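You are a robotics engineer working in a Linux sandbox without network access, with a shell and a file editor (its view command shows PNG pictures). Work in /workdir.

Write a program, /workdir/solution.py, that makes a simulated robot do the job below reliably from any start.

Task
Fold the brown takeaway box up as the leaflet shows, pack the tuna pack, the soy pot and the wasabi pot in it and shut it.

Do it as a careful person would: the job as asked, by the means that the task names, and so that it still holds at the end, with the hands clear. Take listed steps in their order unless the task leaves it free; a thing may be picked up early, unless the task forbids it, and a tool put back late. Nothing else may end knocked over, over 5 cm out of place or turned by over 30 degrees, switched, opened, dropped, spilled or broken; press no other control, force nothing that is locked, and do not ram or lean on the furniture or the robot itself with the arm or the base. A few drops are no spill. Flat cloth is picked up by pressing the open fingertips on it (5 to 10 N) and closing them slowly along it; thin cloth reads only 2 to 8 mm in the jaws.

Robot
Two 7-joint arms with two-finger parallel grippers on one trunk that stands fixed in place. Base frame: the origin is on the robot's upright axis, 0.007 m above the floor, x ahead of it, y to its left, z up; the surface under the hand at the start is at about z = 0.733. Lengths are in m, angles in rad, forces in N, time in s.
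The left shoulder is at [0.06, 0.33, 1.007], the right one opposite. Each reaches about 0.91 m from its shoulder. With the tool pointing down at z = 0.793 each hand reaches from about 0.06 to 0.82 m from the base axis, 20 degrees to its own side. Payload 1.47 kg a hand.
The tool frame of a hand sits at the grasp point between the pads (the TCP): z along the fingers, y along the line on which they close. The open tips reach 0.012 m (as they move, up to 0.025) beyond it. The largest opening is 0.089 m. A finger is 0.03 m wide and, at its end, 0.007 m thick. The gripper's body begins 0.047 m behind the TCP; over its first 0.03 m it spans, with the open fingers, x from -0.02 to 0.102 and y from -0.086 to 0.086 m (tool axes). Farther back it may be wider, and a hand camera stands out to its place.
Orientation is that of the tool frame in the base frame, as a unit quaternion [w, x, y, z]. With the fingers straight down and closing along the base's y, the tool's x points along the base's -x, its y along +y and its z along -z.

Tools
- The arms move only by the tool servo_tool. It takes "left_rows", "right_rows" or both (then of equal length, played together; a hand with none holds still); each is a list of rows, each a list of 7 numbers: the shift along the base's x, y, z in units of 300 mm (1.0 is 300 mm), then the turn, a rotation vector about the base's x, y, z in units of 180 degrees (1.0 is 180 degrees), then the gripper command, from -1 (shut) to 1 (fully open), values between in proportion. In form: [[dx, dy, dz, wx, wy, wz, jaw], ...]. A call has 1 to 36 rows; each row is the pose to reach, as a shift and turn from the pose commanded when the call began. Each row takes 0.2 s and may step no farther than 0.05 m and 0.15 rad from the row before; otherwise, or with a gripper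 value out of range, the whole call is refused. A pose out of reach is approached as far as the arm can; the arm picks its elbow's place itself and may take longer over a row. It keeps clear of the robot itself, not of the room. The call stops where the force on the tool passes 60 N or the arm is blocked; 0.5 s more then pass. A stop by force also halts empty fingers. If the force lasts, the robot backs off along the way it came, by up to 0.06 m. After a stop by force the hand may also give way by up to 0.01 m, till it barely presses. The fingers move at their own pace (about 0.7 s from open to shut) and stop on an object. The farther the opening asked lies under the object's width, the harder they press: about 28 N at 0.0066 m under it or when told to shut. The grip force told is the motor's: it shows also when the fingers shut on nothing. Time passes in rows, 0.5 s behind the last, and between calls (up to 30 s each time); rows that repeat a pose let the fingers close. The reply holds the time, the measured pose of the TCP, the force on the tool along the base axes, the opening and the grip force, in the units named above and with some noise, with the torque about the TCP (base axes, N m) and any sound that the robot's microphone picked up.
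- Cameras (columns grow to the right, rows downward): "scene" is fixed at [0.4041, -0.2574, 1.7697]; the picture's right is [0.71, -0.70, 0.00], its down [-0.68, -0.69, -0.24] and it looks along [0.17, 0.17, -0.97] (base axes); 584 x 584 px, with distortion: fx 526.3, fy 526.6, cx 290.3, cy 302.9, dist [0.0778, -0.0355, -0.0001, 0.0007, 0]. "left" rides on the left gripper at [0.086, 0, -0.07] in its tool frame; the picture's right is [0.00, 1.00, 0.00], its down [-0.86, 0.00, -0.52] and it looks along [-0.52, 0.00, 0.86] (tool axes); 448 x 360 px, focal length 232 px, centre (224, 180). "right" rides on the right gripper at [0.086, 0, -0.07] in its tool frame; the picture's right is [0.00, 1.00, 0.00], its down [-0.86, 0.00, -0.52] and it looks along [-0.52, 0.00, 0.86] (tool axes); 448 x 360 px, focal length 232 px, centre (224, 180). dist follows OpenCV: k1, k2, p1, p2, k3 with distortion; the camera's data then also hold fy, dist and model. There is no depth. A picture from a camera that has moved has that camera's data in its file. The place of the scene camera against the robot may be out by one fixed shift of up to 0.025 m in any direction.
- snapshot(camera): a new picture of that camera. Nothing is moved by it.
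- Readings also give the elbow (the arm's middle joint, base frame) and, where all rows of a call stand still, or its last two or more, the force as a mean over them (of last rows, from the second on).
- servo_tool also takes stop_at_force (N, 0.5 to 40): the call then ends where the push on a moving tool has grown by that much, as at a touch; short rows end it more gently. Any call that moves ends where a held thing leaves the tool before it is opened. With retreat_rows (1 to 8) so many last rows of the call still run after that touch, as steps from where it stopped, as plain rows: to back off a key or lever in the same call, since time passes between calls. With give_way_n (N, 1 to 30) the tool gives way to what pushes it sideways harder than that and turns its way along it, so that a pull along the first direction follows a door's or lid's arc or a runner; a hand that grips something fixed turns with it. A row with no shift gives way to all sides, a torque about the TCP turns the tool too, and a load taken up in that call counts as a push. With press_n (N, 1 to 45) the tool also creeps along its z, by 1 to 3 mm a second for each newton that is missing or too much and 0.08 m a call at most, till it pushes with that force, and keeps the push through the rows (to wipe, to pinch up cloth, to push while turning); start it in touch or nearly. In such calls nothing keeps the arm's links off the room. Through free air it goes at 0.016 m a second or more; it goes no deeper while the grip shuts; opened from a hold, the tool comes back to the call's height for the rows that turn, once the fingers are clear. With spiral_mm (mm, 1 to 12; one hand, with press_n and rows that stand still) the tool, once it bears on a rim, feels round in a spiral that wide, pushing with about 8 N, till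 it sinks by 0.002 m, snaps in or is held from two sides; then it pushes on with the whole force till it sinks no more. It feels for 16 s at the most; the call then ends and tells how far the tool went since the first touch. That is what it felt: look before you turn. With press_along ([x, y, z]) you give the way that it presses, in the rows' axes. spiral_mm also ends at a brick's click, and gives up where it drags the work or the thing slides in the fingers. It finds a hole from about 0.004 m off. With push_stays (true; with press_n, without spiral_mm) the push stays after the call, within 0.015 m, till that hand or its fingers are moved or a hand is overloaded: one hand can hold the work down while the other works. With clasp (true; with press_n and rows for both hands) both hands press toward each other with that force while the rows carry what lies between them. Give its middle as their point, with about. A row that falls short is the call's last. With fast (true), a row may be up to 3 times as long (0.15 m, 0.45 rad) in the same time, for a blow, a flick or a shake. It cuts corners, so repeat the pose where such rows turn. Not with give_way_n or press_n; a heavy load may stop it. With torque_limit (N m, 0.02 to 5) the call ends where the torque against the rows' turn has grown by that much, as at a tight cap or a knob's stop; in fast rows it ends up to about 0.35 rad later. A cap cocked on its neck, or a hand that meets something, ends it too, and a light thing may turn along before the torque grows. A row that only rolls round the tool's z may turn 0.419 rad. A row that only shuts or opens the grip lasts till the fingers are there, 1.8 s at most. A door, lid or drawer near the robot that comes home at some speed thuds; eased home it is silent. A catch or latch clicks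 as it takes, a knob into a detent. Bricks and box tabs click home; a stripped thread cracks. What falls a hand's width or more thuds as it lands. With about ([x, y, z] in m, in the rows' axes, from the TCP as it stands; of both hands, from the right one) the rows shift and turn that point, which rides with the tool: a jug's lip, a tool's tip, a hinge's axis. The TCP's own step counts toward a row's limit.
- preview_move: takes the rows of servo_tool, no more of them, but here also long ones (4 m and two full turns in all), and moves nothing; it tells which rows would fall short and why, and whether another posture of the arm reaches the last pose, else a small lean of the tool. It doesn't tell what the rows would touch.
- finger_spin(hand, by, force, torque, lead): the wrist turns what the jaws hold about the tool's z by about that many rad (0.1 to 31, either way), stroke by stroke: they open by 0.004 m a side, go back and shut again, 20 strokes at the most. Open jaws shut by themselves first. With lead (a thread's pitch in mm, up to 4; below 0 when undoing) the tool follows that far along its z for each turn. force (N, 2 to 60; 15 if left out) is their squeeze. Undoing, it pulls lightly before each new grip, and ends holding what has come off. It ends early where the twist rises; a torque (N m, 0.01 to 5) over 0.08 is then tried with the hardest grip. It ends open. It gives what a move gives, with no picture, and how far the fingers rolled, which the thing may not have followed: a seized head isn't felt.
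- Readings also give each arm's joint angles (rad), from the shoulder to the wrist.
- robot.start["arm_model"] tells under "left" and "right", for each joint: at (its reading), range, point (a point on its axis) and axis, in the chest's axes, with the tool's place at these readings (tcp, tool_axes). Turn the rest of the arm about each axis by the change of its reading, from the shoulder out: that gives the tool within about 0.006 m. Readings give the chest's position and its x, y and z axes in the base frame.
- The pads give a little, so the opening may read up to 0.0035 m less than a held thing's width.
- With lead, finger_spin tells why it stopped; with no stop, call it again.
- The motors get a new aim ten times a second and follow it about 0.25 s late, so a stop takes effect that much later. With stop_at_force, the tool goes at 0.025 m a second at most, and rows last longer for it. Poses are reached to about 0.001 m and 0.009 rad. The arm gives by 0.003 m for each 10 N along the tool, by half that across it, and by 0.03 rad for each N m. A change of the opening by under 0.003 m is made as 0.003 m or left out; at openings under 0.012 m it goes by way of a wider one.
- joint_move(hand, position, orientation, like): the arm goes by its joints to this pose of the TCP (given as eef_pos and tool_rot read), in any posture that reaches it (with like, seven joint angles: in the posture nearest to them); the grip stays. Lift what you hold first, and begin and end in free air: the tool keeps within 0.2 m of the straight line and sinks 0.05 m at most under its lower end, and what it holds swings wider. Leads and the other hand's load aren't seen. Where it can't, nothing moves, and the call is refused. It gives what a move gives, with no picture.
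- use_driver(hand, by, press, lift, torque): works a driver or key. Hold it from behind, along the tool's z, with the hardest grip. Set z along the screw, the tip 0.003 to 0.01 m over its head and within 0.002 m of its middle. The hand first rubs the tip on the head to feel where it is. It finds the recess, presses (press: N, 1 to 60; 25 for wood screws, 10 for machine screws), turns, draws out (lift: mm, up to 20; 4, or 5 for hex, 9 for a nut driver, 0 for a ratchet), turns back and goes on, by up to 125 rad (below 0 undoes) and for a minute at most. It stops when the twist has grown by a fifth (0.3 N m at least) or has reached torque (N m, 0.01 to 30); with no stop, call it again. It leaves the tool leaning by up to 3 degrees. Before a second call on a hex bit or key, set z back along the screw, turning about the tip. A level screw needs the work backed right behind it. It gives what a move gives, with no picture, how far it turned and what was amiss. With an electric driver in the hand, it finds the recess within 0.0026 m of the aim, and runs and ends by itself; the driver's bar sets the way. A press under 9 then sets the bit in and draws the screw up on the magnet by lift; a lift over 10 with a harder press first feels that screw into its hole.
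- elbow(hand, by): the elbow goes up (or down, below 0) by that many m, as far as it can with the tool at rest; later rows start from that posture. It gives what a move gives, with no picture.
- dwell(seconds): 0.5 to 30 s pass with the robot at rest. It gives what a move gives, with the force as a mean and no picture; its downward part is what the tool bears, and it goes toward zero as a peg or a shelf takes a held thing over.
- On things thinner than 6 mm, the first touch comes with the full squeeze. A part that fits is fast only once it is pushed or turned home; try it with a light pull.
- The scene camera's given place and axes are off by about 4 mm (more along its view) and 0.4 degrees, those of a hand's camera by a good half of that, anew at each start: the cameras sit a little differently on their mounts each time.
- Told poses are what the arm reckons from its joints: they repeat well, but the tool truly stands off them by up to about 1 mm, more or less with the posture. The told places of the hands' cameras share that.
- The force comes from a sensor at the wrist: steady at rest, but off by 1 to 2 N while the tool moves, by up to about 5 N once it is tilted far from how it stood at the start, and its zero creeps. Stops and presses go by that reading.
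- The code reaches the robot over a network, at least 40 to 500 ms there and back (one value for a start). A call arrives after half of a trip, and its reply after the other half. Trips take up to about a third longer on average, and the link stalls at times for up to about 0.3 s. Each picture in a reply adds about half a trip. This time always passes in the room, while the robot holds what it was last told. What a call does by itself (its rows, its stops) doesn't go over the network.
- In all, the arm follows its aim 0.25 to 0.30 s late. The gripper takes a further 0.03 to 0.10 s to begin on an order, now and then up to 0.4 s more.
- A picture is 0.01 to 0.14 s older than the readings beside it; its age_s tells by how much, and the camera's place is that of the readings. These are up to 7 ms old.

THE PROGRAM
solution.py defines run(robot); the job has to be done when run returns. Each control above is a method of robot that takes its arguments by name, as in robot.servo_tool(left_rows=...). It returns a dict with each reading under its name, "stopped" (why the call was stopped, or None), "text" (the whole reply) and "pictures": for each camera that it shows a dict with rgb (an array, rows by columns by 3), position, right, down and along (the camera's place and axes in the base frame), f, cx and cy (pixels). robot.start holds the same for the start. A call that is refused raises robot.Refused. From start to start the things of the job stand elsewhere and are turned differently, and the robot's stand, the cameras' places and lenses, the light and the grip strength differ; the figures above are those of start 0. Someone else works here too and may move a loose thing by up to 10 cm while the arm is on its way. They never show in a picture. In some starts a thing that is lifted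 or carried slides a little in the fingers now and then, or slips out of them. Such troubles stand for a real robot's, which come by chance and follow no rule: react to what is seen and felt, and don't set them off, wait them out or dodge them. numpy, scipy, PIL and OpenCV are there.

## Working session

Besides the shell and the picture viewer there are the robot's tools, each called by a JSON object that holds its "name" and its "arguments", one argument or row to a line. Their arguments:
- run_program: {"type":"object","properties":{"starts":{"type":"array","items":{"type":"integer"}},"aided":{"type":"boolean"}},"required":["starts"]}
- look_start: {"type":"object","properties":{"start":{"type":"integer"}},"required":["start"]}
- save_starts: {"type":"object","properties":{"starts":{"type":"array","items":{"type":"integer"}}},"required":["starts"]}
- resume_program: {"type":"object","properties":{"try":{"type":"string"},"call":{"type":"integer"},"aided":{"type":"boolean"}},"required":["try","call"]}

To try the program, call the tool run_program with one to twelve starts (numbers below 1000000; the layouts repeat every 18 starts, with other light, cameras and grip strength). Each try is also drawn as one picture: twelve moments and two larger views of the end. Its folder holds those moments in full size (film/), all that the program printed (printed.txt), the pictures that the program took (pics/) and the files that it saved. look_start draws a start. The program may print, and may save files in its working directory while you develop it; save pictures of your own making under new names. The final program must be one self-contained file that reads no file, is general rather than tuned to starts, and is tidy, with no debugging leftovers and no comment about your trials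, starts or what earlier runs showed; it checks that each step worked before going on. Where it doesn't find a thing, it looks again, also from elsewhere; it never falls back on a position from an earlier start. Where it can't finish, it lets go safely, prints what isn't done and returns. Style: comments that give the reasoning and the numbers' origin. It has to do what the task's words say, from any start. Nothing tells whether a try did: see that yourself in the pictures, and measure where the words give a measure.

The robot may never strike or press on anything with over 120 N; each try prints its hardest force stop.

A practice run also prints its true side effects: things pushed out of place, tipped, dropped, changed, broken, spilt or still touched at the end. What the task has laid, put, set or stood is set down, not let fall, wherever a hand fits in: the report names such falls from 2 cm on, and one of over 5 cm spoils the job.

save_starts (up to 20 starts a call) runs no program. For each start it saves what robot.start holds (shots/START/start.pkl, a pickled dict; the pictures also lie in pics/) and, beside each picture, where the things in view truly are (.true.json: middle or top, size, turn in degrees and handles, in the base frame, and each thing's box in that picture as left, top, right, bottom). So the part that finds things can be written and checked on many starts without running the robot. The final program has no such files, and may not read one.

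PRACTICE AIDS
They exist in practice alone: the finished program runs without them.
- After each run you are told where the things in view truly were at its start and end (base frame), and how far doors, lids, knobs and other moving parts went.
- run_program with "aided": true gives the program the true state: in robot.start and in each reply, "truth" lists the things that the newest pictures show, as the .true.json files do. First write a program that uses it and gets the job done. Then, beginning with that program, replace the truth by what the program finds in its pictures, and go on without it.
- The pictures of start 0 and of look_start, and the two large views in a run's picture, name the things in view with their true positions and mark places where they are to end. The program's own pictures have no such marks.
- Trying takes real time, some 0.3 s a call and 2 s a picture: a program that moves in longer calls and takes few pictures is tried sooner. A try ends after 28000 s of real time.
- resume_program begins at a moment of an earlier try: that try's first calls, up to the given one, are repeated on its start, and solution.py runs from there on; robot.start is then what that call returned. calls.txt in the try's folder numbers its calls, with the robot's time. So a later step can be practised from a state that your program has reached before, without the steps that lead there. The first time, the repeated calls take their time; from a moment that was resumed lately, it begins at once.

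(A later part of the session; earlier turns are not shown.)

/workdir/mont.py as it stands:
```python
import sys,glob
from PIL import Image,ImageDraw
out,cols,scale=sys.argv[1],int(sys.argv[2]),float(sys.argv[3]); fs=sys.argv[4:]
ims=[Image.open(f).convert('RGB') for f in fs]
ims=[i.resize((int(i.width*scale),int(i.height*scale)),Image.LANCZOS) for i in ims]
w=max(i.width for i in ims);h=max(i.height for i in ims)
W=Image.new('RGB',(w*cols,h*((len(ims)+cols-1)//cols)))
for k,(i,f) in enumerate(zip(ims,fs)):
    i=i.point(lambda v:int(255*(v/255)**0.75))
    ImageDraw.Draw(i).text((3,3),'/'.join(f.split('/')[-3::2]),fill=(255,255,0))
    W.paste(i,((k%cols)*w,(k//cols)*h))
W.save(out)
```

```bash
cd /workdir
for s in 4050 4051 4047; do echo $s; awk '{printf "%s", substr($4,1,1)=="s" ? ($4=="snapshot"?"o":".") : toupper(substr($4,1,1))} NR%100==0{printf "\n"}' runs/097_start$s/calls.txt; echo; done; d=runs/097_start4051/pics; ls $d | grep png | tail -36 | tr '\n' ' '; python3 mont.py v/a4051.png 4 0.8 $(ls $d/*_left.png $d/*_right.png | tail -21 | head -12)
```

```text
4050
JJ.ooo.ooo..........oo.ooo.ooo.ooo..........................ooo.............ooo....................o
oo.............ooo.......ooo....ooo....ooo.........ooo....ooo....ooo...ooo..................ooo.....
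..ooo.................F...o...........ooo....ooo...ooo..........................ooo.................
.....Jooo.o.o..........o.o.o..........o.o.o.o..........o.Jooo..........................ooo
4051
JJ.ooo.ooo..............oo.ooo.ooo.ooo..........................ooo.............ooo.................
...ooo.............ooo.......ooo....ooo....ooo.........ooo....ooo....ooo...ooo..................ooo.
......ooo................F.F.F...o...........JJooo.....ooo......ooo....JJooo......ooo....JJooo......
ooo....JJooo
4047
JJ.ooo.ooo............oo.ooo.ooo.ooo..........................ooo.............ooo...................
..ooo...JJooo.....ooo....................ooo.............ooo.......ooo....ooo....ooo.........ooo....
ooo....ooo...ooo..................ooo.......ooo...................o...........ooo....ooo...ooo......
....................ooo......................Jooo.o.o..........o.o.o..........o.o.o.o..........o.Joo
o..........................ooo
204_right.png 205_scene.png 209_left.png 210_right.png 211_scene.png 232_left.png 233_right.png 234_scene.png 242_left.png 243_right.png 244_scene.png 272_left.png 287_left.png 288_right.png 289_scene.png 295_left.png 296_right.png 297_scene.png 304_left.png 305_right.png 306_scene.png 313_left.png 314_right.png 315_scene.png 322_left.png 323_right.png 324_scene.png 331_left.png 332_right.png 333_scene.png 340_left.png 341_right.png 342_scene.png 349_left.png 350_right.png 351_scene.png 
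```

View /workdir/v/a4051.png

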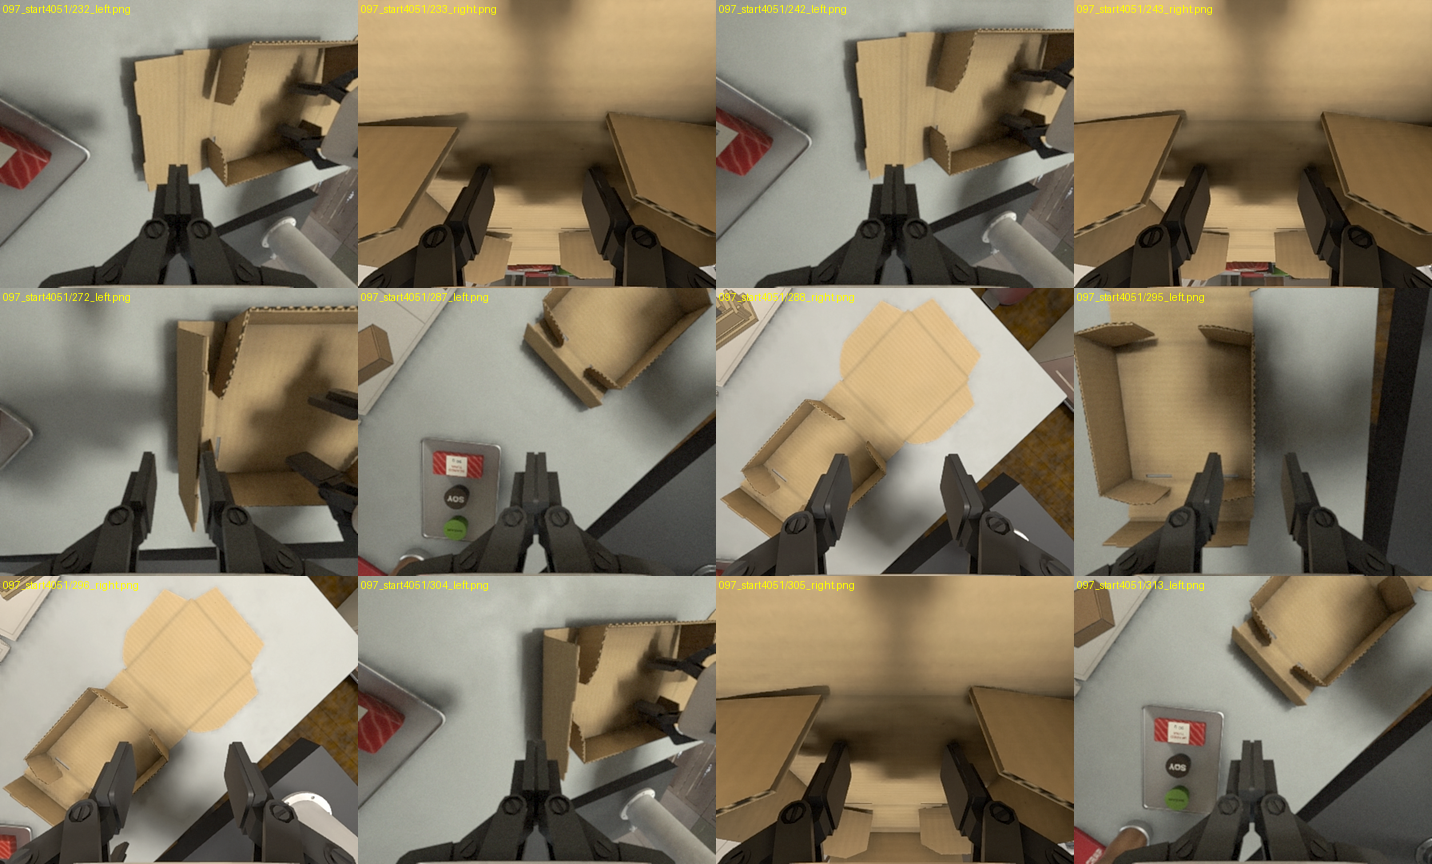

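```bash
cd /workdir && ./mk bring_box_near; grep -n "def raise_front" -A 82 src/e_fold.py | grep -n DEV | cut -c1-120; grep -n "def apart" -A5 src/a_geom.py
```

```text
17:257-        dev.log("front 90", "left")  #DEV
23:263-        dev.log("over", "left")  #DEV
28:268-        dev.log("flat", "left")  #DEV
30:270-        dev.log("rest")  #DEV
45:285-        dev.log("roll", "left")  #DEV
47:287-        dev.log("squeeze", "left")  #DEV
49:289-        dev.log("squeeze", "left", arms.reply["left_finger_force"])  #DEV
51:291-        dev.log("free", "left")  #DEV
55:295-                dev.log(f"squeeze {force}", "left")  #DEV
76:316-            dev.log("seat", "left")  #DEV
182:    def apart(self, other, times=1):
183-        """Whether two places of the box differ by more than handling and a rough search explain."""
184-        return max(np.linalg.norm(self.middle() - other.middle()) / 0.016,
185-                   abs(self["yaw"] - other["yaw"]) / 5) > times
186-
187-    def slide(self, by):
```

{"name": "run_program", "arguments": {
  "starts": [4051],
  "aided": true
}}

```text
start 4051: the program ran to its end; ended at 444 s after 236 calls; force stops 0; side effects: none; picture: runs/098_start4051/film.png
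truly, at the start (base frame, m): brown takeaway box middle [0.523, -0.13, 0.746], turned 177.0 degrees; tuna pack middle [0.501, 0.191, 0.758], turned 39.0 degrees; brown takeaway box inside top [0.523, -0.132, 0.747], turned 177.0 degrees; soy pot middle [0.457, 0.244, 0.759], turned 39.0 degrees; wasabi pot middle [0.412, 0.3, 0.759], turned 39.0 degrees; grinder nut middle [0.415, 0.442, 0.911], turned -87.0 degrees; grinder head middle [0.415, 0.442, 0.88], turned -87.0 degrees; grinder barrel middle [0.415, 0.442, 0.816], turned -87.0 degrees; order tray middle [0.457, 0.244, 0.748], turned 39.0 degrees; brown takeaway box right side middle [0.411, -0.125, 0.746], turned to 0.0 degrees (shut 90.0, open 0.0); brown takeaway box back wall middle [0.518, -0.247, 0.746], turned to 0.0 degrees (shut 90.0, open 0.0); brown takeaway box right back ear middle [0.406, -0.241, 0.746], turned to 0.1 degrees (shut 90.0, open 0.0); grinder foot middle [0.415, 0.442, 0.828], turned -87.0 degrees; brown takeaway box left side middle [0.636, -0.135, 0.746], turned to 0.0 degrees (shut 90.0, open 0.0); brown takeaway box left back ear middle [0.63, -0.252, 0.746], turned to 0.1 degrees (shut 90.0, open 0.0); brown takeaway box lid middle [0.512, -0.359, 0.746], turned to -0.0 degrees (shut 90.0, open 0.0)
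truly, at the end (base frame, m): brown takeaway box middle [0.485, -0.146, 0.746], turned -180.0 degrees; tuna pack middle [0.501, 0.191, 0.758], turned 39.0 degrees; brown takeaway box inside top [0.485, -0.148, 0.748], turned -180.0 degrees; soy pot middle [0.457, 0.244, 0.759], turned 39.0 degrees; wasabi pot middle [0.412, 0.3, 0.759], turned 39.0 degrees; brown takeaway box wall top middle [0.485, -0.058, 0.797], turned to 91.1 degrees (shut 90.0, open 0.0); brown takeaway box right back ear middle [0.427, -0.24, 0.772], turned to 80.3 degrees (shut 90.0, open 0.0); brown takeaway box left back ear middle [0.544, -0.24, 0.772], turned to 78.9 degrees (shut 90.0, open 0.0); brown takeaway box inner wall middle [0.485, -0.062, 0.772], turned to 88.1 degrees (shut 90.0, open 0.0); brown takeaway box front wall middle [0.485, -0.055, 0.772], turned to 89.4 degrees (shut 90.0, open 0.0); brown takeaway box back wall middle [0.486, -0.264, 0.746], turned to -0.1 degrees (shut 90.0, open 0.0); brown takeaway box right side middle [0.399, -0.147, 0.772], turned to 89.4 degrees (shut 90.0, open 0.0); brown takeaway box left front ear middle [0.543, -0.058, 0.772], turned to 89.6 degrees (shut 90.0, open 0.0); brown takeaway box left side middle [0.572, -0.146, 0.772], turned to 89.4 degrees (shut 90.0, open 0.0); brown takeaway box lid middle [0.486, -0.376, 0.746], turned to 0.1 degrees (shut 90.0, open 0.0); brown takeaway box right lid wing middle [0.384, -0.379, 0.746], turned to 1.3 degrees (shut 90.0, open 0.0)
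truly, parts that move: brown takeaway box right side turns from 90 (shut) to 0 (open) degrees: 0 at the start, 0 to 154.8 on the way, 89.4 at the end; brown takeaway box back wall turns from 90 (shut) to 0 (open) degrees: 0 at the start, -3.1 to 12.1 on the way, -0.1 at the end; brown takeaway box right back ear turns from 90 (shut) to 0 (open) degrees: 0.1 at the start, -58.6 to 139.6 on the way, 80.3 at the end; brown takeaway box left side turns from 90 (shut) to 0 (open) degrees: 0 at the start, 0 to 148.4 on the way, 89.4 at the end; brown takeaway box left back ear turns from 90 (shut) to 0 (open) degrees: 0.1 at the start, -33.7 to 137.6 on the way, 78.9 at the end; brown takeaway box lid turns from 90 (shut) to 0 (open) degrees: -0 at the start, -0 to 4.9 on the way, 0.1 at the end; brown takeaway box inner wall turns from 90 (shut) to 0 (open) degrees: 0 at the start, 0 to 108.6 on the way, 88.1 at the end; brown takeaway box right lid wing turns from 90 (shut) to 0 (open) degrees: 0 at the start, 0 to 2.4 on the way, 1.3 at the end
The box is folded, packed and shut.
```

```bash
cd /workdir && ./L right_sides . 210 | sed 's/ R e([^)]*) F([^)]*) w[0-9.]*//' | head -60
```

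```text
runs/098_start4051
== right_sides call 195 t 355
197 nudge L e(1,1,1) F(3.6,-0.4,0.1) box(-2.2,-0.8,-0.3,-0.4) fs=91 fro=9
200 nudge L e(-3,0,-1) F(-3.8,0.5,0.3) box(-2.2,-0.8,-0.3,0.6) fs=87 ns=91
205  LOC (0.485,-0.144,-0.6) box(-2.3,-0.6,-0.3,0.6) q0.65 ns:92/91 fs:87/87 fro:8/9
== raise_front call 205 t 372
207 front 90 L e(-0,0,0) F(1.1,1.7,0.2) box(-2.3,-0.6,-0.3,0.6) ffe=89 fs=82 fro=85 inn=7 nfe=89 ns=85 top=8
208 over L e(1,1,2) F(-0.1,3.5,3.4) box(-2.3,-0.6,-0.3,0.6) ffe=96 fro=91 inn=17 nfe=98 top=46
214 flat L e(2,-6,19) F(-3.4,2.0,27.2) box(-1.3,-0.6,-0.3,0.6) ffe=98 fs=89 inn=22 ns=89 top=82
215 rest box(-1.3,-0.6,-0.3,0.6) ffe=85 fs=87 fro=52 inn=10 nfe=87 top=46
== lock_front call 215 t 399
217 roll L e(-0,-1,3) F(0.8,-1.1,3.4) w28.8 box(-1.3,-0.6,-0.3,0.6) ffe=90 fs=89 fro=88 inn=64 nfe=90 top=89
218 squeeze L e(0,-1,4) F(-0.1,-0.9,6.1) w22.4 box(-1.3,-0.6,-0.3,0.6) inn=70 top=91
219 squeeze L e(0,-4,5) F(-0.1,-4.3,4.8) w22.0 box(-1.3,-0.6,-0.3,0.6)  19.2
   ! 220 ['held r 1
221 free L e(-0,-3,5) F(-2.0,0.6,7.9) w21.1 box(-1.3,0.4,-0.3,-0.4) inn=75 top=88
   ! 222 ['fingers rolled: -0.105', 'strokes: 1']
223 squeeze 45 L e(2,0,3) F(1.5,0.3,6.3) w18.8 box(1.6,1.4,-0.3,1.6) inn=89 top=79
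   ! 224 ['fingers rolled: -0.105', 'strokes: 1']
225 squeeze 60 L e(2,0,2) F(1.6,1.7,4.6) w14.4 box(1.7,0.4,-0.3,1.6) inn=103 top=71
   ! 226 ['fingers rolled: -0.105', 'strokes: 1']
227 squeeze 60 L e(1,1,2) F(0.9,1.5,3.7) w9.7 box(0.7,-1.6,-0.3,0.6) inn=109
    shows front left -42.0
   ! 234 ['heard: click, click']
235 seat L e(6,-7,26) F(-0.6,0.7,34.4) box(-1.9,0.9,-0.3,0.6) fro=90 inn=88 top=91
== bring_box_near call 236 t 443
```

```bash
cd /workdir && cat > exp_look.py <<'E'
def run(robot):
    r = robot.start
    print({k: r[k] for k in r if k.startswith(("left_e","left_ft_f","left_o","left_fi","right_ee","right_ft_f"))})
    for c in ("left", "right"):
        r = robot.snapshot(camera=c)
E
cp exp_look.py solution.py; sed -n '219,234p' runs/097_start4051/calls.txt | tr '\n' ';'
```

```text
219 411.8 s servo_tool;220 413.6 s servo_tool;221 419.3 s servo_tool;222 420.5 s servo_tool;223 421.7 s servo_tool;224 423.2 s servo_tool;225 424.5 s servo_tool;226 447.6 s finger_spin;227 449.8 s servo_tool;228 454.7 s finger_spin;229 457.1 s servo_tool;230 476.1 s finger_spin;231 477.8 s servo_tool;232 480.7 s servo_tool;233 482.0 s servo_tool;234 482.1 s snapshot;
```

{"name": "resume_program", "arguments": {
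  "try": "097_start4051",
  "call": 225
}}

```text
start 4051: the program ran to its end; ended at 425 s after 2 calls; force stops 0; side effects: takeaway front is still touched; takeaway inner is still touched; picture: runs/099_start4051/film.png
truly, at the start (base frame, m): brown takeaway box middle [0.523, -0.13, 0.746], turned 177.0 degrees; tuna pack middle [0.501, 0.191, 0.758], turned 39.0 degrees; brown takeaway box inside top [0.523, -0.132, 0.747], turned 177.0 degrees; soy pot middle [0.457, 0.244, 0.759], turned 39.0 degrees; wasabi pot middle [0.412, 0.3, 0.759], turned 39.0 degrees; grinder nut middle [0.415, 0.442, 0.911], turned -87.0 degrees; grinder head middle [0.415, 0.442, 0.88], turned -87.0 degrees; grinder barrel middle [0.415, 0.442, 0.816], turned -87.0 degrees; order tray middle [0.457, 0.244, 0.748], turned 39.0 degrees; brown takeaway box right side middle [0.411, -0.125, 0.746], turned to 0.0 degrees (shut 90.0, open 0.0); brown takeaway box back wall middle [0.518, -0.247, 0.746], turned to 0.0 degrees (shut 90.0, open 0.0); brown takeaway box right back ear middle [0.406, -0.241, 0.746], turned to 0.1 degrees (shut 90.0, open 0.0); grinder foot middle [0.415, 0.442, 0.828], turned -87.0 degrees; brown takeaway box left side middle [0.636, -0.135, 0.746], turned to 0.0 degrees (shut 90.0, open 0.0); brown takeaway box left back ear middle [0.63, -0.252, 0.746], turned to 0.1 degrees (shut 90.0, open 0.0); brown takeaway box lid middle [0.512, -0.359, 0.746], turned to -0.0 degrees (shut 90.0, open 0.0)
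truly, at the end (base frame, m): brown takeaway box middle [0.483, -0.146, 0.746], turned 179.0 degrees; tuna pack middle [0.501, 0.191, 0.758], turned 39.0 degrees; brown takeaway box inside top [0.483, -0.148, 0.747], turned 179.0 degrees; soy pot middle [0.457, 0.244, 0.759], turned 39.0 degrees; wasabi pot middle [0.412, 0.3, 0.759], turned 39.0 degrees; brown takeaway box inner wall middle [0.484, -0.068, 0.773], turned to 73.9 degrees (shut 90.0, open 0.0); brown takeaway box front wall middle [0.484, -0.054, 0.772], turned to 88.8 degrees (shut 90.0, open 0.0); brown takeaway box wall top middle [0.484, -0.057, 0.797], turned to 89.0 degrees (shut 90.0, open 0.0); brown takeaway box left front ear middle [0.541, -0.058, 0.772], turned to 89.5 degrees (shut 90.0, open 0.0); brown takeaway box right back ear middle [0.424, -0.238, 0.772], turned to 80.9 degrees (shut 90.0, open 0.0); brown takeaway box left back ear middle [0.541, -0.24, 0.772], turned to 79.9 degrees (shut 90.0, open 0.0); brown takeaway box back wall middle [0.482, -0.263, 0.746], turned to 0.0 degrees (shut 90.0, open 0.0); brown takeaway box right side middle [0.396, -0.145, 0.772], turned to 89.4 degrees (shut 90.0, open 0.0); brown takeaway box left side middle [0.57, -0.147, 0.772], turned to 89.2 degrees (shut 90.0, open 0.0); brown takeaway box lid middle [0.481, -0.375, 0.746], turned to -0.0 degrees (shut 90.0, open 0.0); brown takeaway box right lid wing middle [0.379, -0.378, 0.746], turned to 1.3 degrees (shut 90.0, open 0.0)
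truly, parts that move: brown takeaway box right side turns from 90 (shut) to 0 (open) degrees: 0 at the start, 0 to 155.2 on the way, 89.4 at the end; brown takeaway box back wall turns from 90 (shut) to 0 (open) degrees: 0 at the start, -3 to 13.5 on the way, 0 at the end; brown takeaway box right back ear turns from 90 (shut) to 0 (open) degrees: 0.1 at the start, -60.2 to 140.4 on the way, 80.9 at the end; brown takeaway box left side turns from 90 (shut) to 0 (open) degrees: 0 at the start, 0 to 148 on the way, 89.2 at the end; brown takeaway box left back ear turns from 90 (shut) to 0 (open) degrees: 0.1 at the start, -32.2 to 139 on the way, 79.9 at the end; brown takeaway box lid turns from 90 (shut) to 0 (open) degrees: -0 at the start, -0 to -0 on the way, -0 at the end; brown takeaway box inner wall turns from 90 (shut) to 0 (open) degrees: 0 at the start, 0 to 73.9 on the way, 73.9 at the end; brown takeaway box right lid wing turns from 90 (shut) to 0 (open) degrees: 0 at the start, 0 to 1.4 on the way, 1.3 at the end
{'left_eef_pos': [0.4855, -0.0628, 0.783], 'left_ft_force': [-1.1, -1.8, 5.9], 'left_opening': 0.0216, 'left_finger_force': 19.1, 'left_elbow': [0.2389, 0.2189, 1.218], 'right_eef_pos': [0.4821, -0.192, 0.792], 'right_ft_force': [0.1, -0.4, -0.8]}
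```

{"name": "resume_program", "arguments": {
  "try": "097_start4051",
  "call": 229
}}

```text
start 4051: the program ran to its end; ended at 458 s after 2 calls; force stops 0; side effects: takeaway front is still touched; takeaway roll is still touched; takeaway inner is still touched; picture: runs/100_start4051/film.png
truly, at the start (base frame, m): brown takeaway box middle [0.523, -0.13, 0.746], turned 177.0 degrees; tuna pack middle [0.501, 0.191, 0.758], turned 39.0 degrees; brown takeaway box inside top [0.523, -0.132, 0.747], turned 177.0 degrees; soy pot middle [0.457, 0.244, 0.759], turned 39.0 degrees; wasabi pot middle [0.412, 0.3, 0.759], turned 39.0 degrees; grinder nut middle [0.415, 0.442, 0.911], turned -87.0 degrees; grinder head middle [0.415, 0.442, 0.88], turned -87.0 degrees; grinder barrel middle [0.415, 0.442, 0.816], turned -87.0 degrees; order tray middle [0.457, 0.244, 0.748], turned 39.0 degrees; brown takeaway box right side middle [0.411, -0.125, 0.746], turned to 0.0 degrees (shut 90.0, open 0.0); brown takeaway box back wall middle [0.518, -0.247, 0.746], turned to 0.0 degrees (shut 90.0, open 0.0); brown takeaway box right back ear middle [0.406, -0.241, 0.746], turned to 0.1 degrees (shut 90.0, open 0.0); grinder foot middle [0.415, 0.442, 0.828], turned -87.0 degrees; brown takeaway box left side middle [0.636, -0.135, 0.746], turned to 0.0 degrees (shut 90.0, open 0.0); brown takeaway box left back ear middle [0.63, -0.252, 0.746], turned to 0.1 degrees (shut 90.0, open 0.0); brown takeaway box lid middle [0.512, -0.359, 0.746], turned to -0.0 degrees (shut 90.0, open 0.0)
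truly, at the end (base frame, m): brown takeaway box middle [0.494, -0.177, 0.746], turned -176.0 degrees; tuna pack middle [0.501, 0.191, 0.758], turned 39.0 degrees; brown takeaway box inside top [0.494, -0.179, 0.748], turned -176.0 degrees; brown takeaway box wall top middle [0.485, -0.058, 0.792], turned to 35.8 degrees (shut 90.0, open 0.0); brown takeaway box inner wall middle [0.485, -0.065, 0.819], turned to 15.9 degrees (shut 90.0, open 0.0); brown takeaway box front wall middle [0.486, -0.072, 0.767], turned to 55.9 degrees (shut 90.0, open 0.0); brown takeaway box left front ear middle [0.547, -0.081, 0.775], turned to 83.0 degrees (shut 90.0, open 0.0); brown takeaway box right front ear middle [0.429, -0.092, 0.773], turned to 86.1 degrees (shut 90.0, open 0.0); brown takeaway box right side middle [0.407, -0.184, 0.772], turned to 87.7 degrees (shut 90.0, open 0.0); brown takeaway box right back ear middle [0.442, -0.275, 0.773], turned to 80.4 degrees (shut 90.0, open 0.0); brown takeaway box left side middle [0.583, -0.17, 0.771], turned to 83.0 degrees (shut 90.0, open 0.0); brown takeaway box left back ear middle [0.563, -0.266, 0.775], turned to 79.5 degrees (shut 90.0, open 0.0); brown takeaway box back wall middle [0.503, -0.294, 0.746], turned to -0.0 degrees (shut 90.0, open 0.0); brown takeaway box lid middle [0.512, -0.406, 0.746], turned to 0.0 degrees (shut 90.0, open 0.0); brown takeaway box right lid wing middle [0.411, -0.417, 0.746], turned to 1.3 degrees (shut 90.0, open 0.0); brown takeaway box left lid wing middle [0.614, -0.401, 0.746], turned to 1.3 degrees (shut 90.0, open 0.0)
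truly, parts that move: brown takeaway box right side turns from 90 (shut) to 0 (open) degrees: 0 at the start, 0 to 89.4 on the way, 87.7 at the end; brown takeaway box back wall turns from 90 (shut) to 0 (open) degrees: 0 at the start, 0 to 0.3 on the way, -0 at the end; brown takeaway box right back ear turns from 90 (shut) to 0 (open) degrees: 0.1 at the start, 0.1 to 80.9 on the way, 80.4 at the end; brown takeaway box left side turns from 90 (shut) to 0 (open) degrees: 0 at the start, 0 to 89.2 on the way, 83 at the end; brown takeaway box left back ear turns from 90 (shut) to 0 (open) degrees: 0.1 at the start, 0.1 to 79.9 on the way, 79.5 at the end; brown takeaway box lid turns from 90 (shut) to 0 (open) degrees: -0 at the start, -0 to 0.1 on the way, 0 at the end; brown takeaway box inner wall turns from 90 (shut) to 0 (open) degrees: 73.6 at the start, 15.9 to 73.6 on the way, 15.9 at the end; brown takeaway box front wall turns from 90 (shut) to 0 (open) degrees: 88.8 at the start, 45.6 to 88.8 on the way, 55.9 at the end
{'left_eef_pos': [0.4866, -0.063, 0.7952], 'left_ft_force': [-10.3, 7.8, 27.4], 'left_opening': 0.0155, 'left_finger_force': 22.5, 'left_elbow': [0.2329, 0.2219, 1.223], 'right_eef_pos': [0.4819, -0.1927, 0.7918], 'right_ft_force': [0.6, 0.1, -0.6]}
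```

```bash
cd /workdir && for d in runs/08[45]* runs/09[178]*; do echo -n "${d#runs/}: " | sed 's/_start/-/'; awk '$4=="finger_spin"{printf "%.0f ", $2-p} {p=$2}' $d/calls.txt; echo -n "| "; done; echo; cat > solution.py <<'E'
def run(robot):
    print(robot.start["text"])
    robot.snapshot(camera="left")
E
```

```text
084-4007: 5 | 084-4008: 5 5 | 084-4009: | 084-4010: | 084-4011: 5 6 | 084-4012: 5 | 084-4013: | 084-4014: 5 23 | 084-4015: | 084-4016: 5 5 | 084-4017: 5 | 084-4018: | 085-4019: 6 24 5 6 | 085-4020: 5 5 | 085-4021: 5 | 085-4022: 5 | 085-4023: 6 | 085-4024: 4 | 085-4025: 5 | 085-4026: 5 | 085-4027: | 085-4028: 5 16 | 085-4029: 5 5 | 085-4030: | 091-4031: | 091-4032: 13 5 4 | 091-4033: 6 | 091-4034: | 091-4035: 19 4 | 091-4036: | 091-4037: 4 | 091-4038: 5 | 091-4039: | 091-4040: 4 5 | 091-4041: 5 5 | 091-4042: 6 | 097-4043: 13 5 5 | 097-4044: 4 | 097-4045: | 097-4046: 6 | 097-4047: | 097-4048: 5 5 | 097-4049: 5 | 097-4050: 5 | 097-4051: 23 5 19 | 097-4052: 6 | 097-4053: 5 5 5 5 | 097-4054: | 098-4051: 5 5 4 | 
```

{"name": "resume_program", "arguments": {
  "try": "097_start4051",
  "call": 226
}}

```text
start 4051: the program ran to its end; ended at 448 s after 1 calls; force stops 0; side effects: none; picture: runs/101_start4051/film.png
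truly, at the start (base frame, m): brown takeaway box middle [0.523, -0.13, 0.746], turned 177.0 degrees; tuna pack middle [0.501, 0.191, 0.758], turned 39.0 degrees; brown takeaway box inside top [0.523, -0.132, 0.747], turned 177.0 degrees; soy pot middle [0.457, 0.244, 0.759], turned 39.0 degrees; wasabi pot middle [0.412, 0.3, 0.759], turned 39.0 degrees; grinder nut middle [0.415, 0.442, 0.911], turned -87.0 degrees; grinder head middle [0.415, 0.442, 0.88], turned -87.0 degrees; grinder barrel middle [0.415, 0.442, 0.816], turned -87.0 degrees; order tray middle [0.457, 0.244, 0.748], turned 39.0 degrees; brown takeaway box right side middle [0.411, -0.125, 0.746], turned to 0.0 degrees (shut 90.0, open 0.0); brown takeaway box back wall middle [0.518, -0.247, 0.746], turned to 0.0 degrees (shut 90.0, open 0.0); brown takeaway box right back ear middle [0.406, -0.241, 0.746], turned to 0.1 degrees (shut 90.0, open 0.0); grinder foot middle [0.415, 0.442, 0.828], turned -87.0 degrees; brown takeaway box left side middle [0.636, -0.135, 0.746], turned to 0.0 degrees (shut 90.0, open 0.0); brown takeaway box left back ear middle [0.63, -0.252, 0.746], turned to 0.1 degrees (shut 90.0, open 0.0); brown takeaway box lid middle [0.512, -0.359, 0.746], turned to -0.0 degrees (shut 90.0, open 0.0)
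truly, at the end (base frame, m): brown takeaway box middle [0.49, -0.17, 0.746], turned -176.0 degrees; tuna pack middle [0.501, 0.191, 0.758], turned 39.0 degrees; brown takeaway box inside top [0.49, -0.172, 0.748], turned -176.0 degrees; brown takeaway box wall top middle [0.482, -0.043, 0.786], turned to 43.4 degrees (shut 90.0, open 0.0); brown takeaway box inner wall middle [0.483, -0.059, 0.808], turned to 42.7 degrees (shut 90.0, open 0.0); brown takeaway box front wall middle [0.483, -0.06, 0.764], turned to 45.6 degrees (shut 90.0, open 0.0); brown takeaway box left front ear middle [0.543, -0.075, 0.773], turned to 83.2 degrees (shut 90.0, open 0.0); brown takeaway box right front ear middle [0.426, -0.083, 0.772], turned to 85.9 degrees (shut 90.0, open 0.0); brown takeaway box right side middle [0.403, -0.175, 0.772], turned to 89.0 degrees (shut 90.0, open 0.0); brown takeaway box right back ear middle [0.437, -0.266, 0.772], turned to 80.6 degrees (shut 90.0, open 0.0); brown takeaway box left back ear middle [0.555, -0.259, 0.773], turned to 79.6 degrees (shut 90.0, open 0.0); brown takeaway box left side middle [0.578, -0.164, 0.772], turned to 86.2 degrees (shut 90.0, open 0.0); brown takeaway box back wall middle [0.497, -0.287, 0.746], turned to -0.0 degrees (shut 90.0, open 0.0); brown takeaway box lid middle [0.504, -0.399, 0.746], turned to 0.0 degrees (shut 90.0, open 0.0); brown takeaway box right lid wing middle [0.402, -0.408, 0.746], turned to 1.3 degrees (shut 90.0, open 0.0); brown takeaway box left lid wing middle [0.606, -0.396, 0.746], turned to 1.3 degrees (shut 90.0, open 0.0)
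truly, parts that move: brown takeaway box right side turns from 90 (shut) to 0 (open) degrees: 0 at the start, 0 to 89.4 on the way, 89 at the end; brown takeaway box back wall turns from 90 (shut) to 0 (open) degrees: 0 at the start, 0 to 0 on the way, -0 at the end; brown takeaway box right back ear turns from 90 (shut) to 0 (open) degrees: 0.1 at the start, 0.1 to 80.9 on the way, 80.6 at the end; brown takeaway box left side turns from 90 (shut) to 0 (open) degrees: 0 at the start, 0 to 89.2 on the way, 86.2 at the end; brown takeaway box left back ear turns from 90 (shut) to 0 (open) degrees: 0.1 at the start, 0.1 to 79.9 on the way, 79.6 at the end; brown takeaway box lid turns from 90 (shut) to 0 (open) degrees: -0 at the start, -0 to -0 on the way, 0 at the end; brown takeaway box inner wall turns from 90 (shut) to 0 (open) degrees: 73.6 at the start, 42.7 to 73.6 on the way, 42.7 at the end; brown takeaway box front wall turns from 90 (shut) to 0 (open) degrees: 88.8 at the start, 45.6 to 88.8 on the way, 45.6 at the end
t: 447.6
left_eef_pos: [0.4842, -0.0556, 0.7917]
left_tool_rot: [0.003, 1.0, 0.031, 0.0]
left_ft_force: [0.1, 0.4, 0.5]
left_mean force: [-0.21, 0.7, 0.87]
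left_ft_torque: [-0.05, 0.03, 0.01]
left_opening: 0.0788
left_finger_force: 0.2
left_joint angles: [0.489, 0.581, 0.281, 1.798, -0.208, 0.789, 0.935]
left_elbow: [0.2319, 0.2219, 1.224]
right_eef_pos: [0.4822, -0.1919, 0.7919]
right_tool_rot: [0.125, -0.695, 0.698, 0.119]
right_ft_force: [0.2, 0.0, -0.8]
right_mean force: [0.05, -0.21, -0.74]
right_ft_torque: [0.03, 0.0, -0.01]
right_opening: 0.0601
right_finger_force: 0.2
right_joint angles: [-0.003, 0.209, 0.225, 2.391, 0.592, 0.539, 1.281]
right_elbow: [0.171, -0.319, 1.2829]
chest position: [-0.0, -0.0001, 1.007]
chest axes: [[1.0, 0.0, 0.0], [0.0, 1.0, 0.0], [0.0, 0.0, 1.0]]
fingers rolled: -0.087
strokes: 1
```

```bash
cd /workdir
python3 - <<'E'
import glob,re,numpy as np
F=[];W=[]
for f in glob.glob('/workdir/runs/0[6-9]*/log.txt'):
    last=None
    for l in open(f):
        m=re.search(r'(squeeze \d\d|free) L e\S+ F\((\S+),(\S+),(\S+)\) w(\S+)',l)
        if m: F.append((float(m.group(4)),f[14:-8])); last=float(m.group(5))
        if 'seat' in l and last: W.append(last); last=None
F.sort(); W.sort(); print(len(F),F[-8:]); print(W[:6],W[-6:])
E
grep -n "def roll_inner_wall" -A 50 src/e_fold.py | sed -n 14,52p; grep -n "def squeeze" -A8 src/c_arms.py; grep -n 'box\["front"\]' src/*.py
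```

```text
98 [(10.1, '065_start108'), (10.2, '063_start9'), (10.3, '076_start113'), (10.4, '064_start16'), (10.4, '064_start35'), (10.6, '064_start4'), (11.6, '063_start12'), (14.8, '064_start35')]
[9.1, 9.1, 9.1, 9.1, 9.1, 9.1] [9.6, 9.6, 9.7, 9.7, 10.9, 11.2]
287-        dev.log("squeeze", "left")  #DEV
288-        arms.go("left", outer_pad(-0.007, 0.009, 0, 0), rest=0.4)
289-        dev.log("squeeze", "left", arms.reply["left_finger_force"])  #DEV
290-        arms.rise("right", 0.02)
291-        dev.log("free", "left")  #DEV
292-        for force in [45] + [60] * 5:       # its tabs scrape over the floor, a little farther each time
293-            if arms.measured("left").w > 0.012:
294-                arms.squeeze("left", force)
295-                dev.log(f"squeeze {force}", "left")  #DEV
296-        home = arms.measured("left").w <= 0.012
297-        arms.grip("left", 0.03 if home else 0.045)
298-        arms.rise("left", 0.07)
299-        self.expect(90, 5, "front", "top", "inner")
300-        if self.shows_at(self.look(["left"]), "front", 50):
301-            self.expect(50, 15, "front", "top", "inner")
302-            raise Trouble("the front wall sprang open again")
303-        if not home:
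304-            raise Trouble("the inner wall would not go home")
305-
306-    def press_front(self, pose, force):
307-        """Presses on the front wall's top. The arm yields a little sideways, and takes the box along."""
308-        self.arms.press("left", pose, force, 0.012)
309-        self.box.slide(self.arms.measured("left").p - pose.p)
310-
311-    def lock_front(self):
312-        """With the inner wall down, pressing on the top drives its two tabs home, each with a click."""
313-        self.roll_inner_wall()
314-        for force in (40, 50):
315-            self.press_front(self.at([0, 0.087, RIM], LEFT_UPRIGHT), force)
316-            dev.log("seat", "left")  #DEV
317-            self.arms.rise("left", 0.03)
318-            if self.arms.clicks >= 2:
319-                break
320-        else:
321-            raise Trouble("the tabs did not click into their slots")
322-        self.expect(90, 1, "front", "near side", "far side", "near front ear", "far front ear")
323-        self.expect(93, 3, "top")
324-        self.expect(87, 3, "inner")
122:    def squeeze(self, hand, force):
123-        """Squeezes for a moment harder than a plain grip does, and gives the opening afterwards.
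124-        The only tool that sets the squeeze also rolls the wrist; the least roll is asked and undone."""
125-        self.reply = self.robot.finger_spin(hand=hand, by=-0.1, force=force)
126-        self.told = {either: self.measured(either) for either in HANDS}
127-        return self.grip(hand, 0)
128-
129-    def push(self, forces):
130-        """Aims hands that are in touch so much deeper that they push with these forces."""
src/d_job.py:180:        x, to_tray, to_edge = (0.465, 0.125, 0.105) if self.box["front"] > 80 else (0.5, 0.23, 0.135)
src/e_fold.py:222:        if self.box["front"] < 4:
```

```bash
cd /workdir && ls && ls src && wc -l src/*
```

```text
L
L2
bak
dev
ed.py
exp_look.py
exp_sweep.py
fa.py
fa2.py
kin.py
lay.pkl
mk
mont.py
pics
rect.py
runs
shots
solution.py
src
start0
t_cl.py
t_draw.py
t_dry.py
t_ear.py
t_ear2.py
t_f.py
t_g.py
t_g2.py
t_g3.py
t_hover.py
t_ik.py
t_it.py
t_lay.py
t_lid.py
t_mv.py
t_out.py
t_out2.py
t_ov.py
t_reach.py
t_rec.py
t_show.py
t_show2.py
t_soy.py
t_soy2.py
t_tip.py
t_tr.py
t_v1.py
t_v2.py
t_v3.py
t_v4.py
t_v5.py
t_w.py
tab.py
tab2.py
tr.py
v
x_hold.py
x_look.py
a_geom.py
b_vision.py
c_arms.py
d_job.py
e_fold.py
f_pack.py
g_run.py
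z_dev.py
  219 src/a_geom.py
  248 src/b_vision.py
  165 src/c_arms.py
  247 src/d_job.py
  431 src/e_fold.py
  212 src/f_pack.py
   66 src/g_run.py
   74 src/z_dev.py
 1662 total
```

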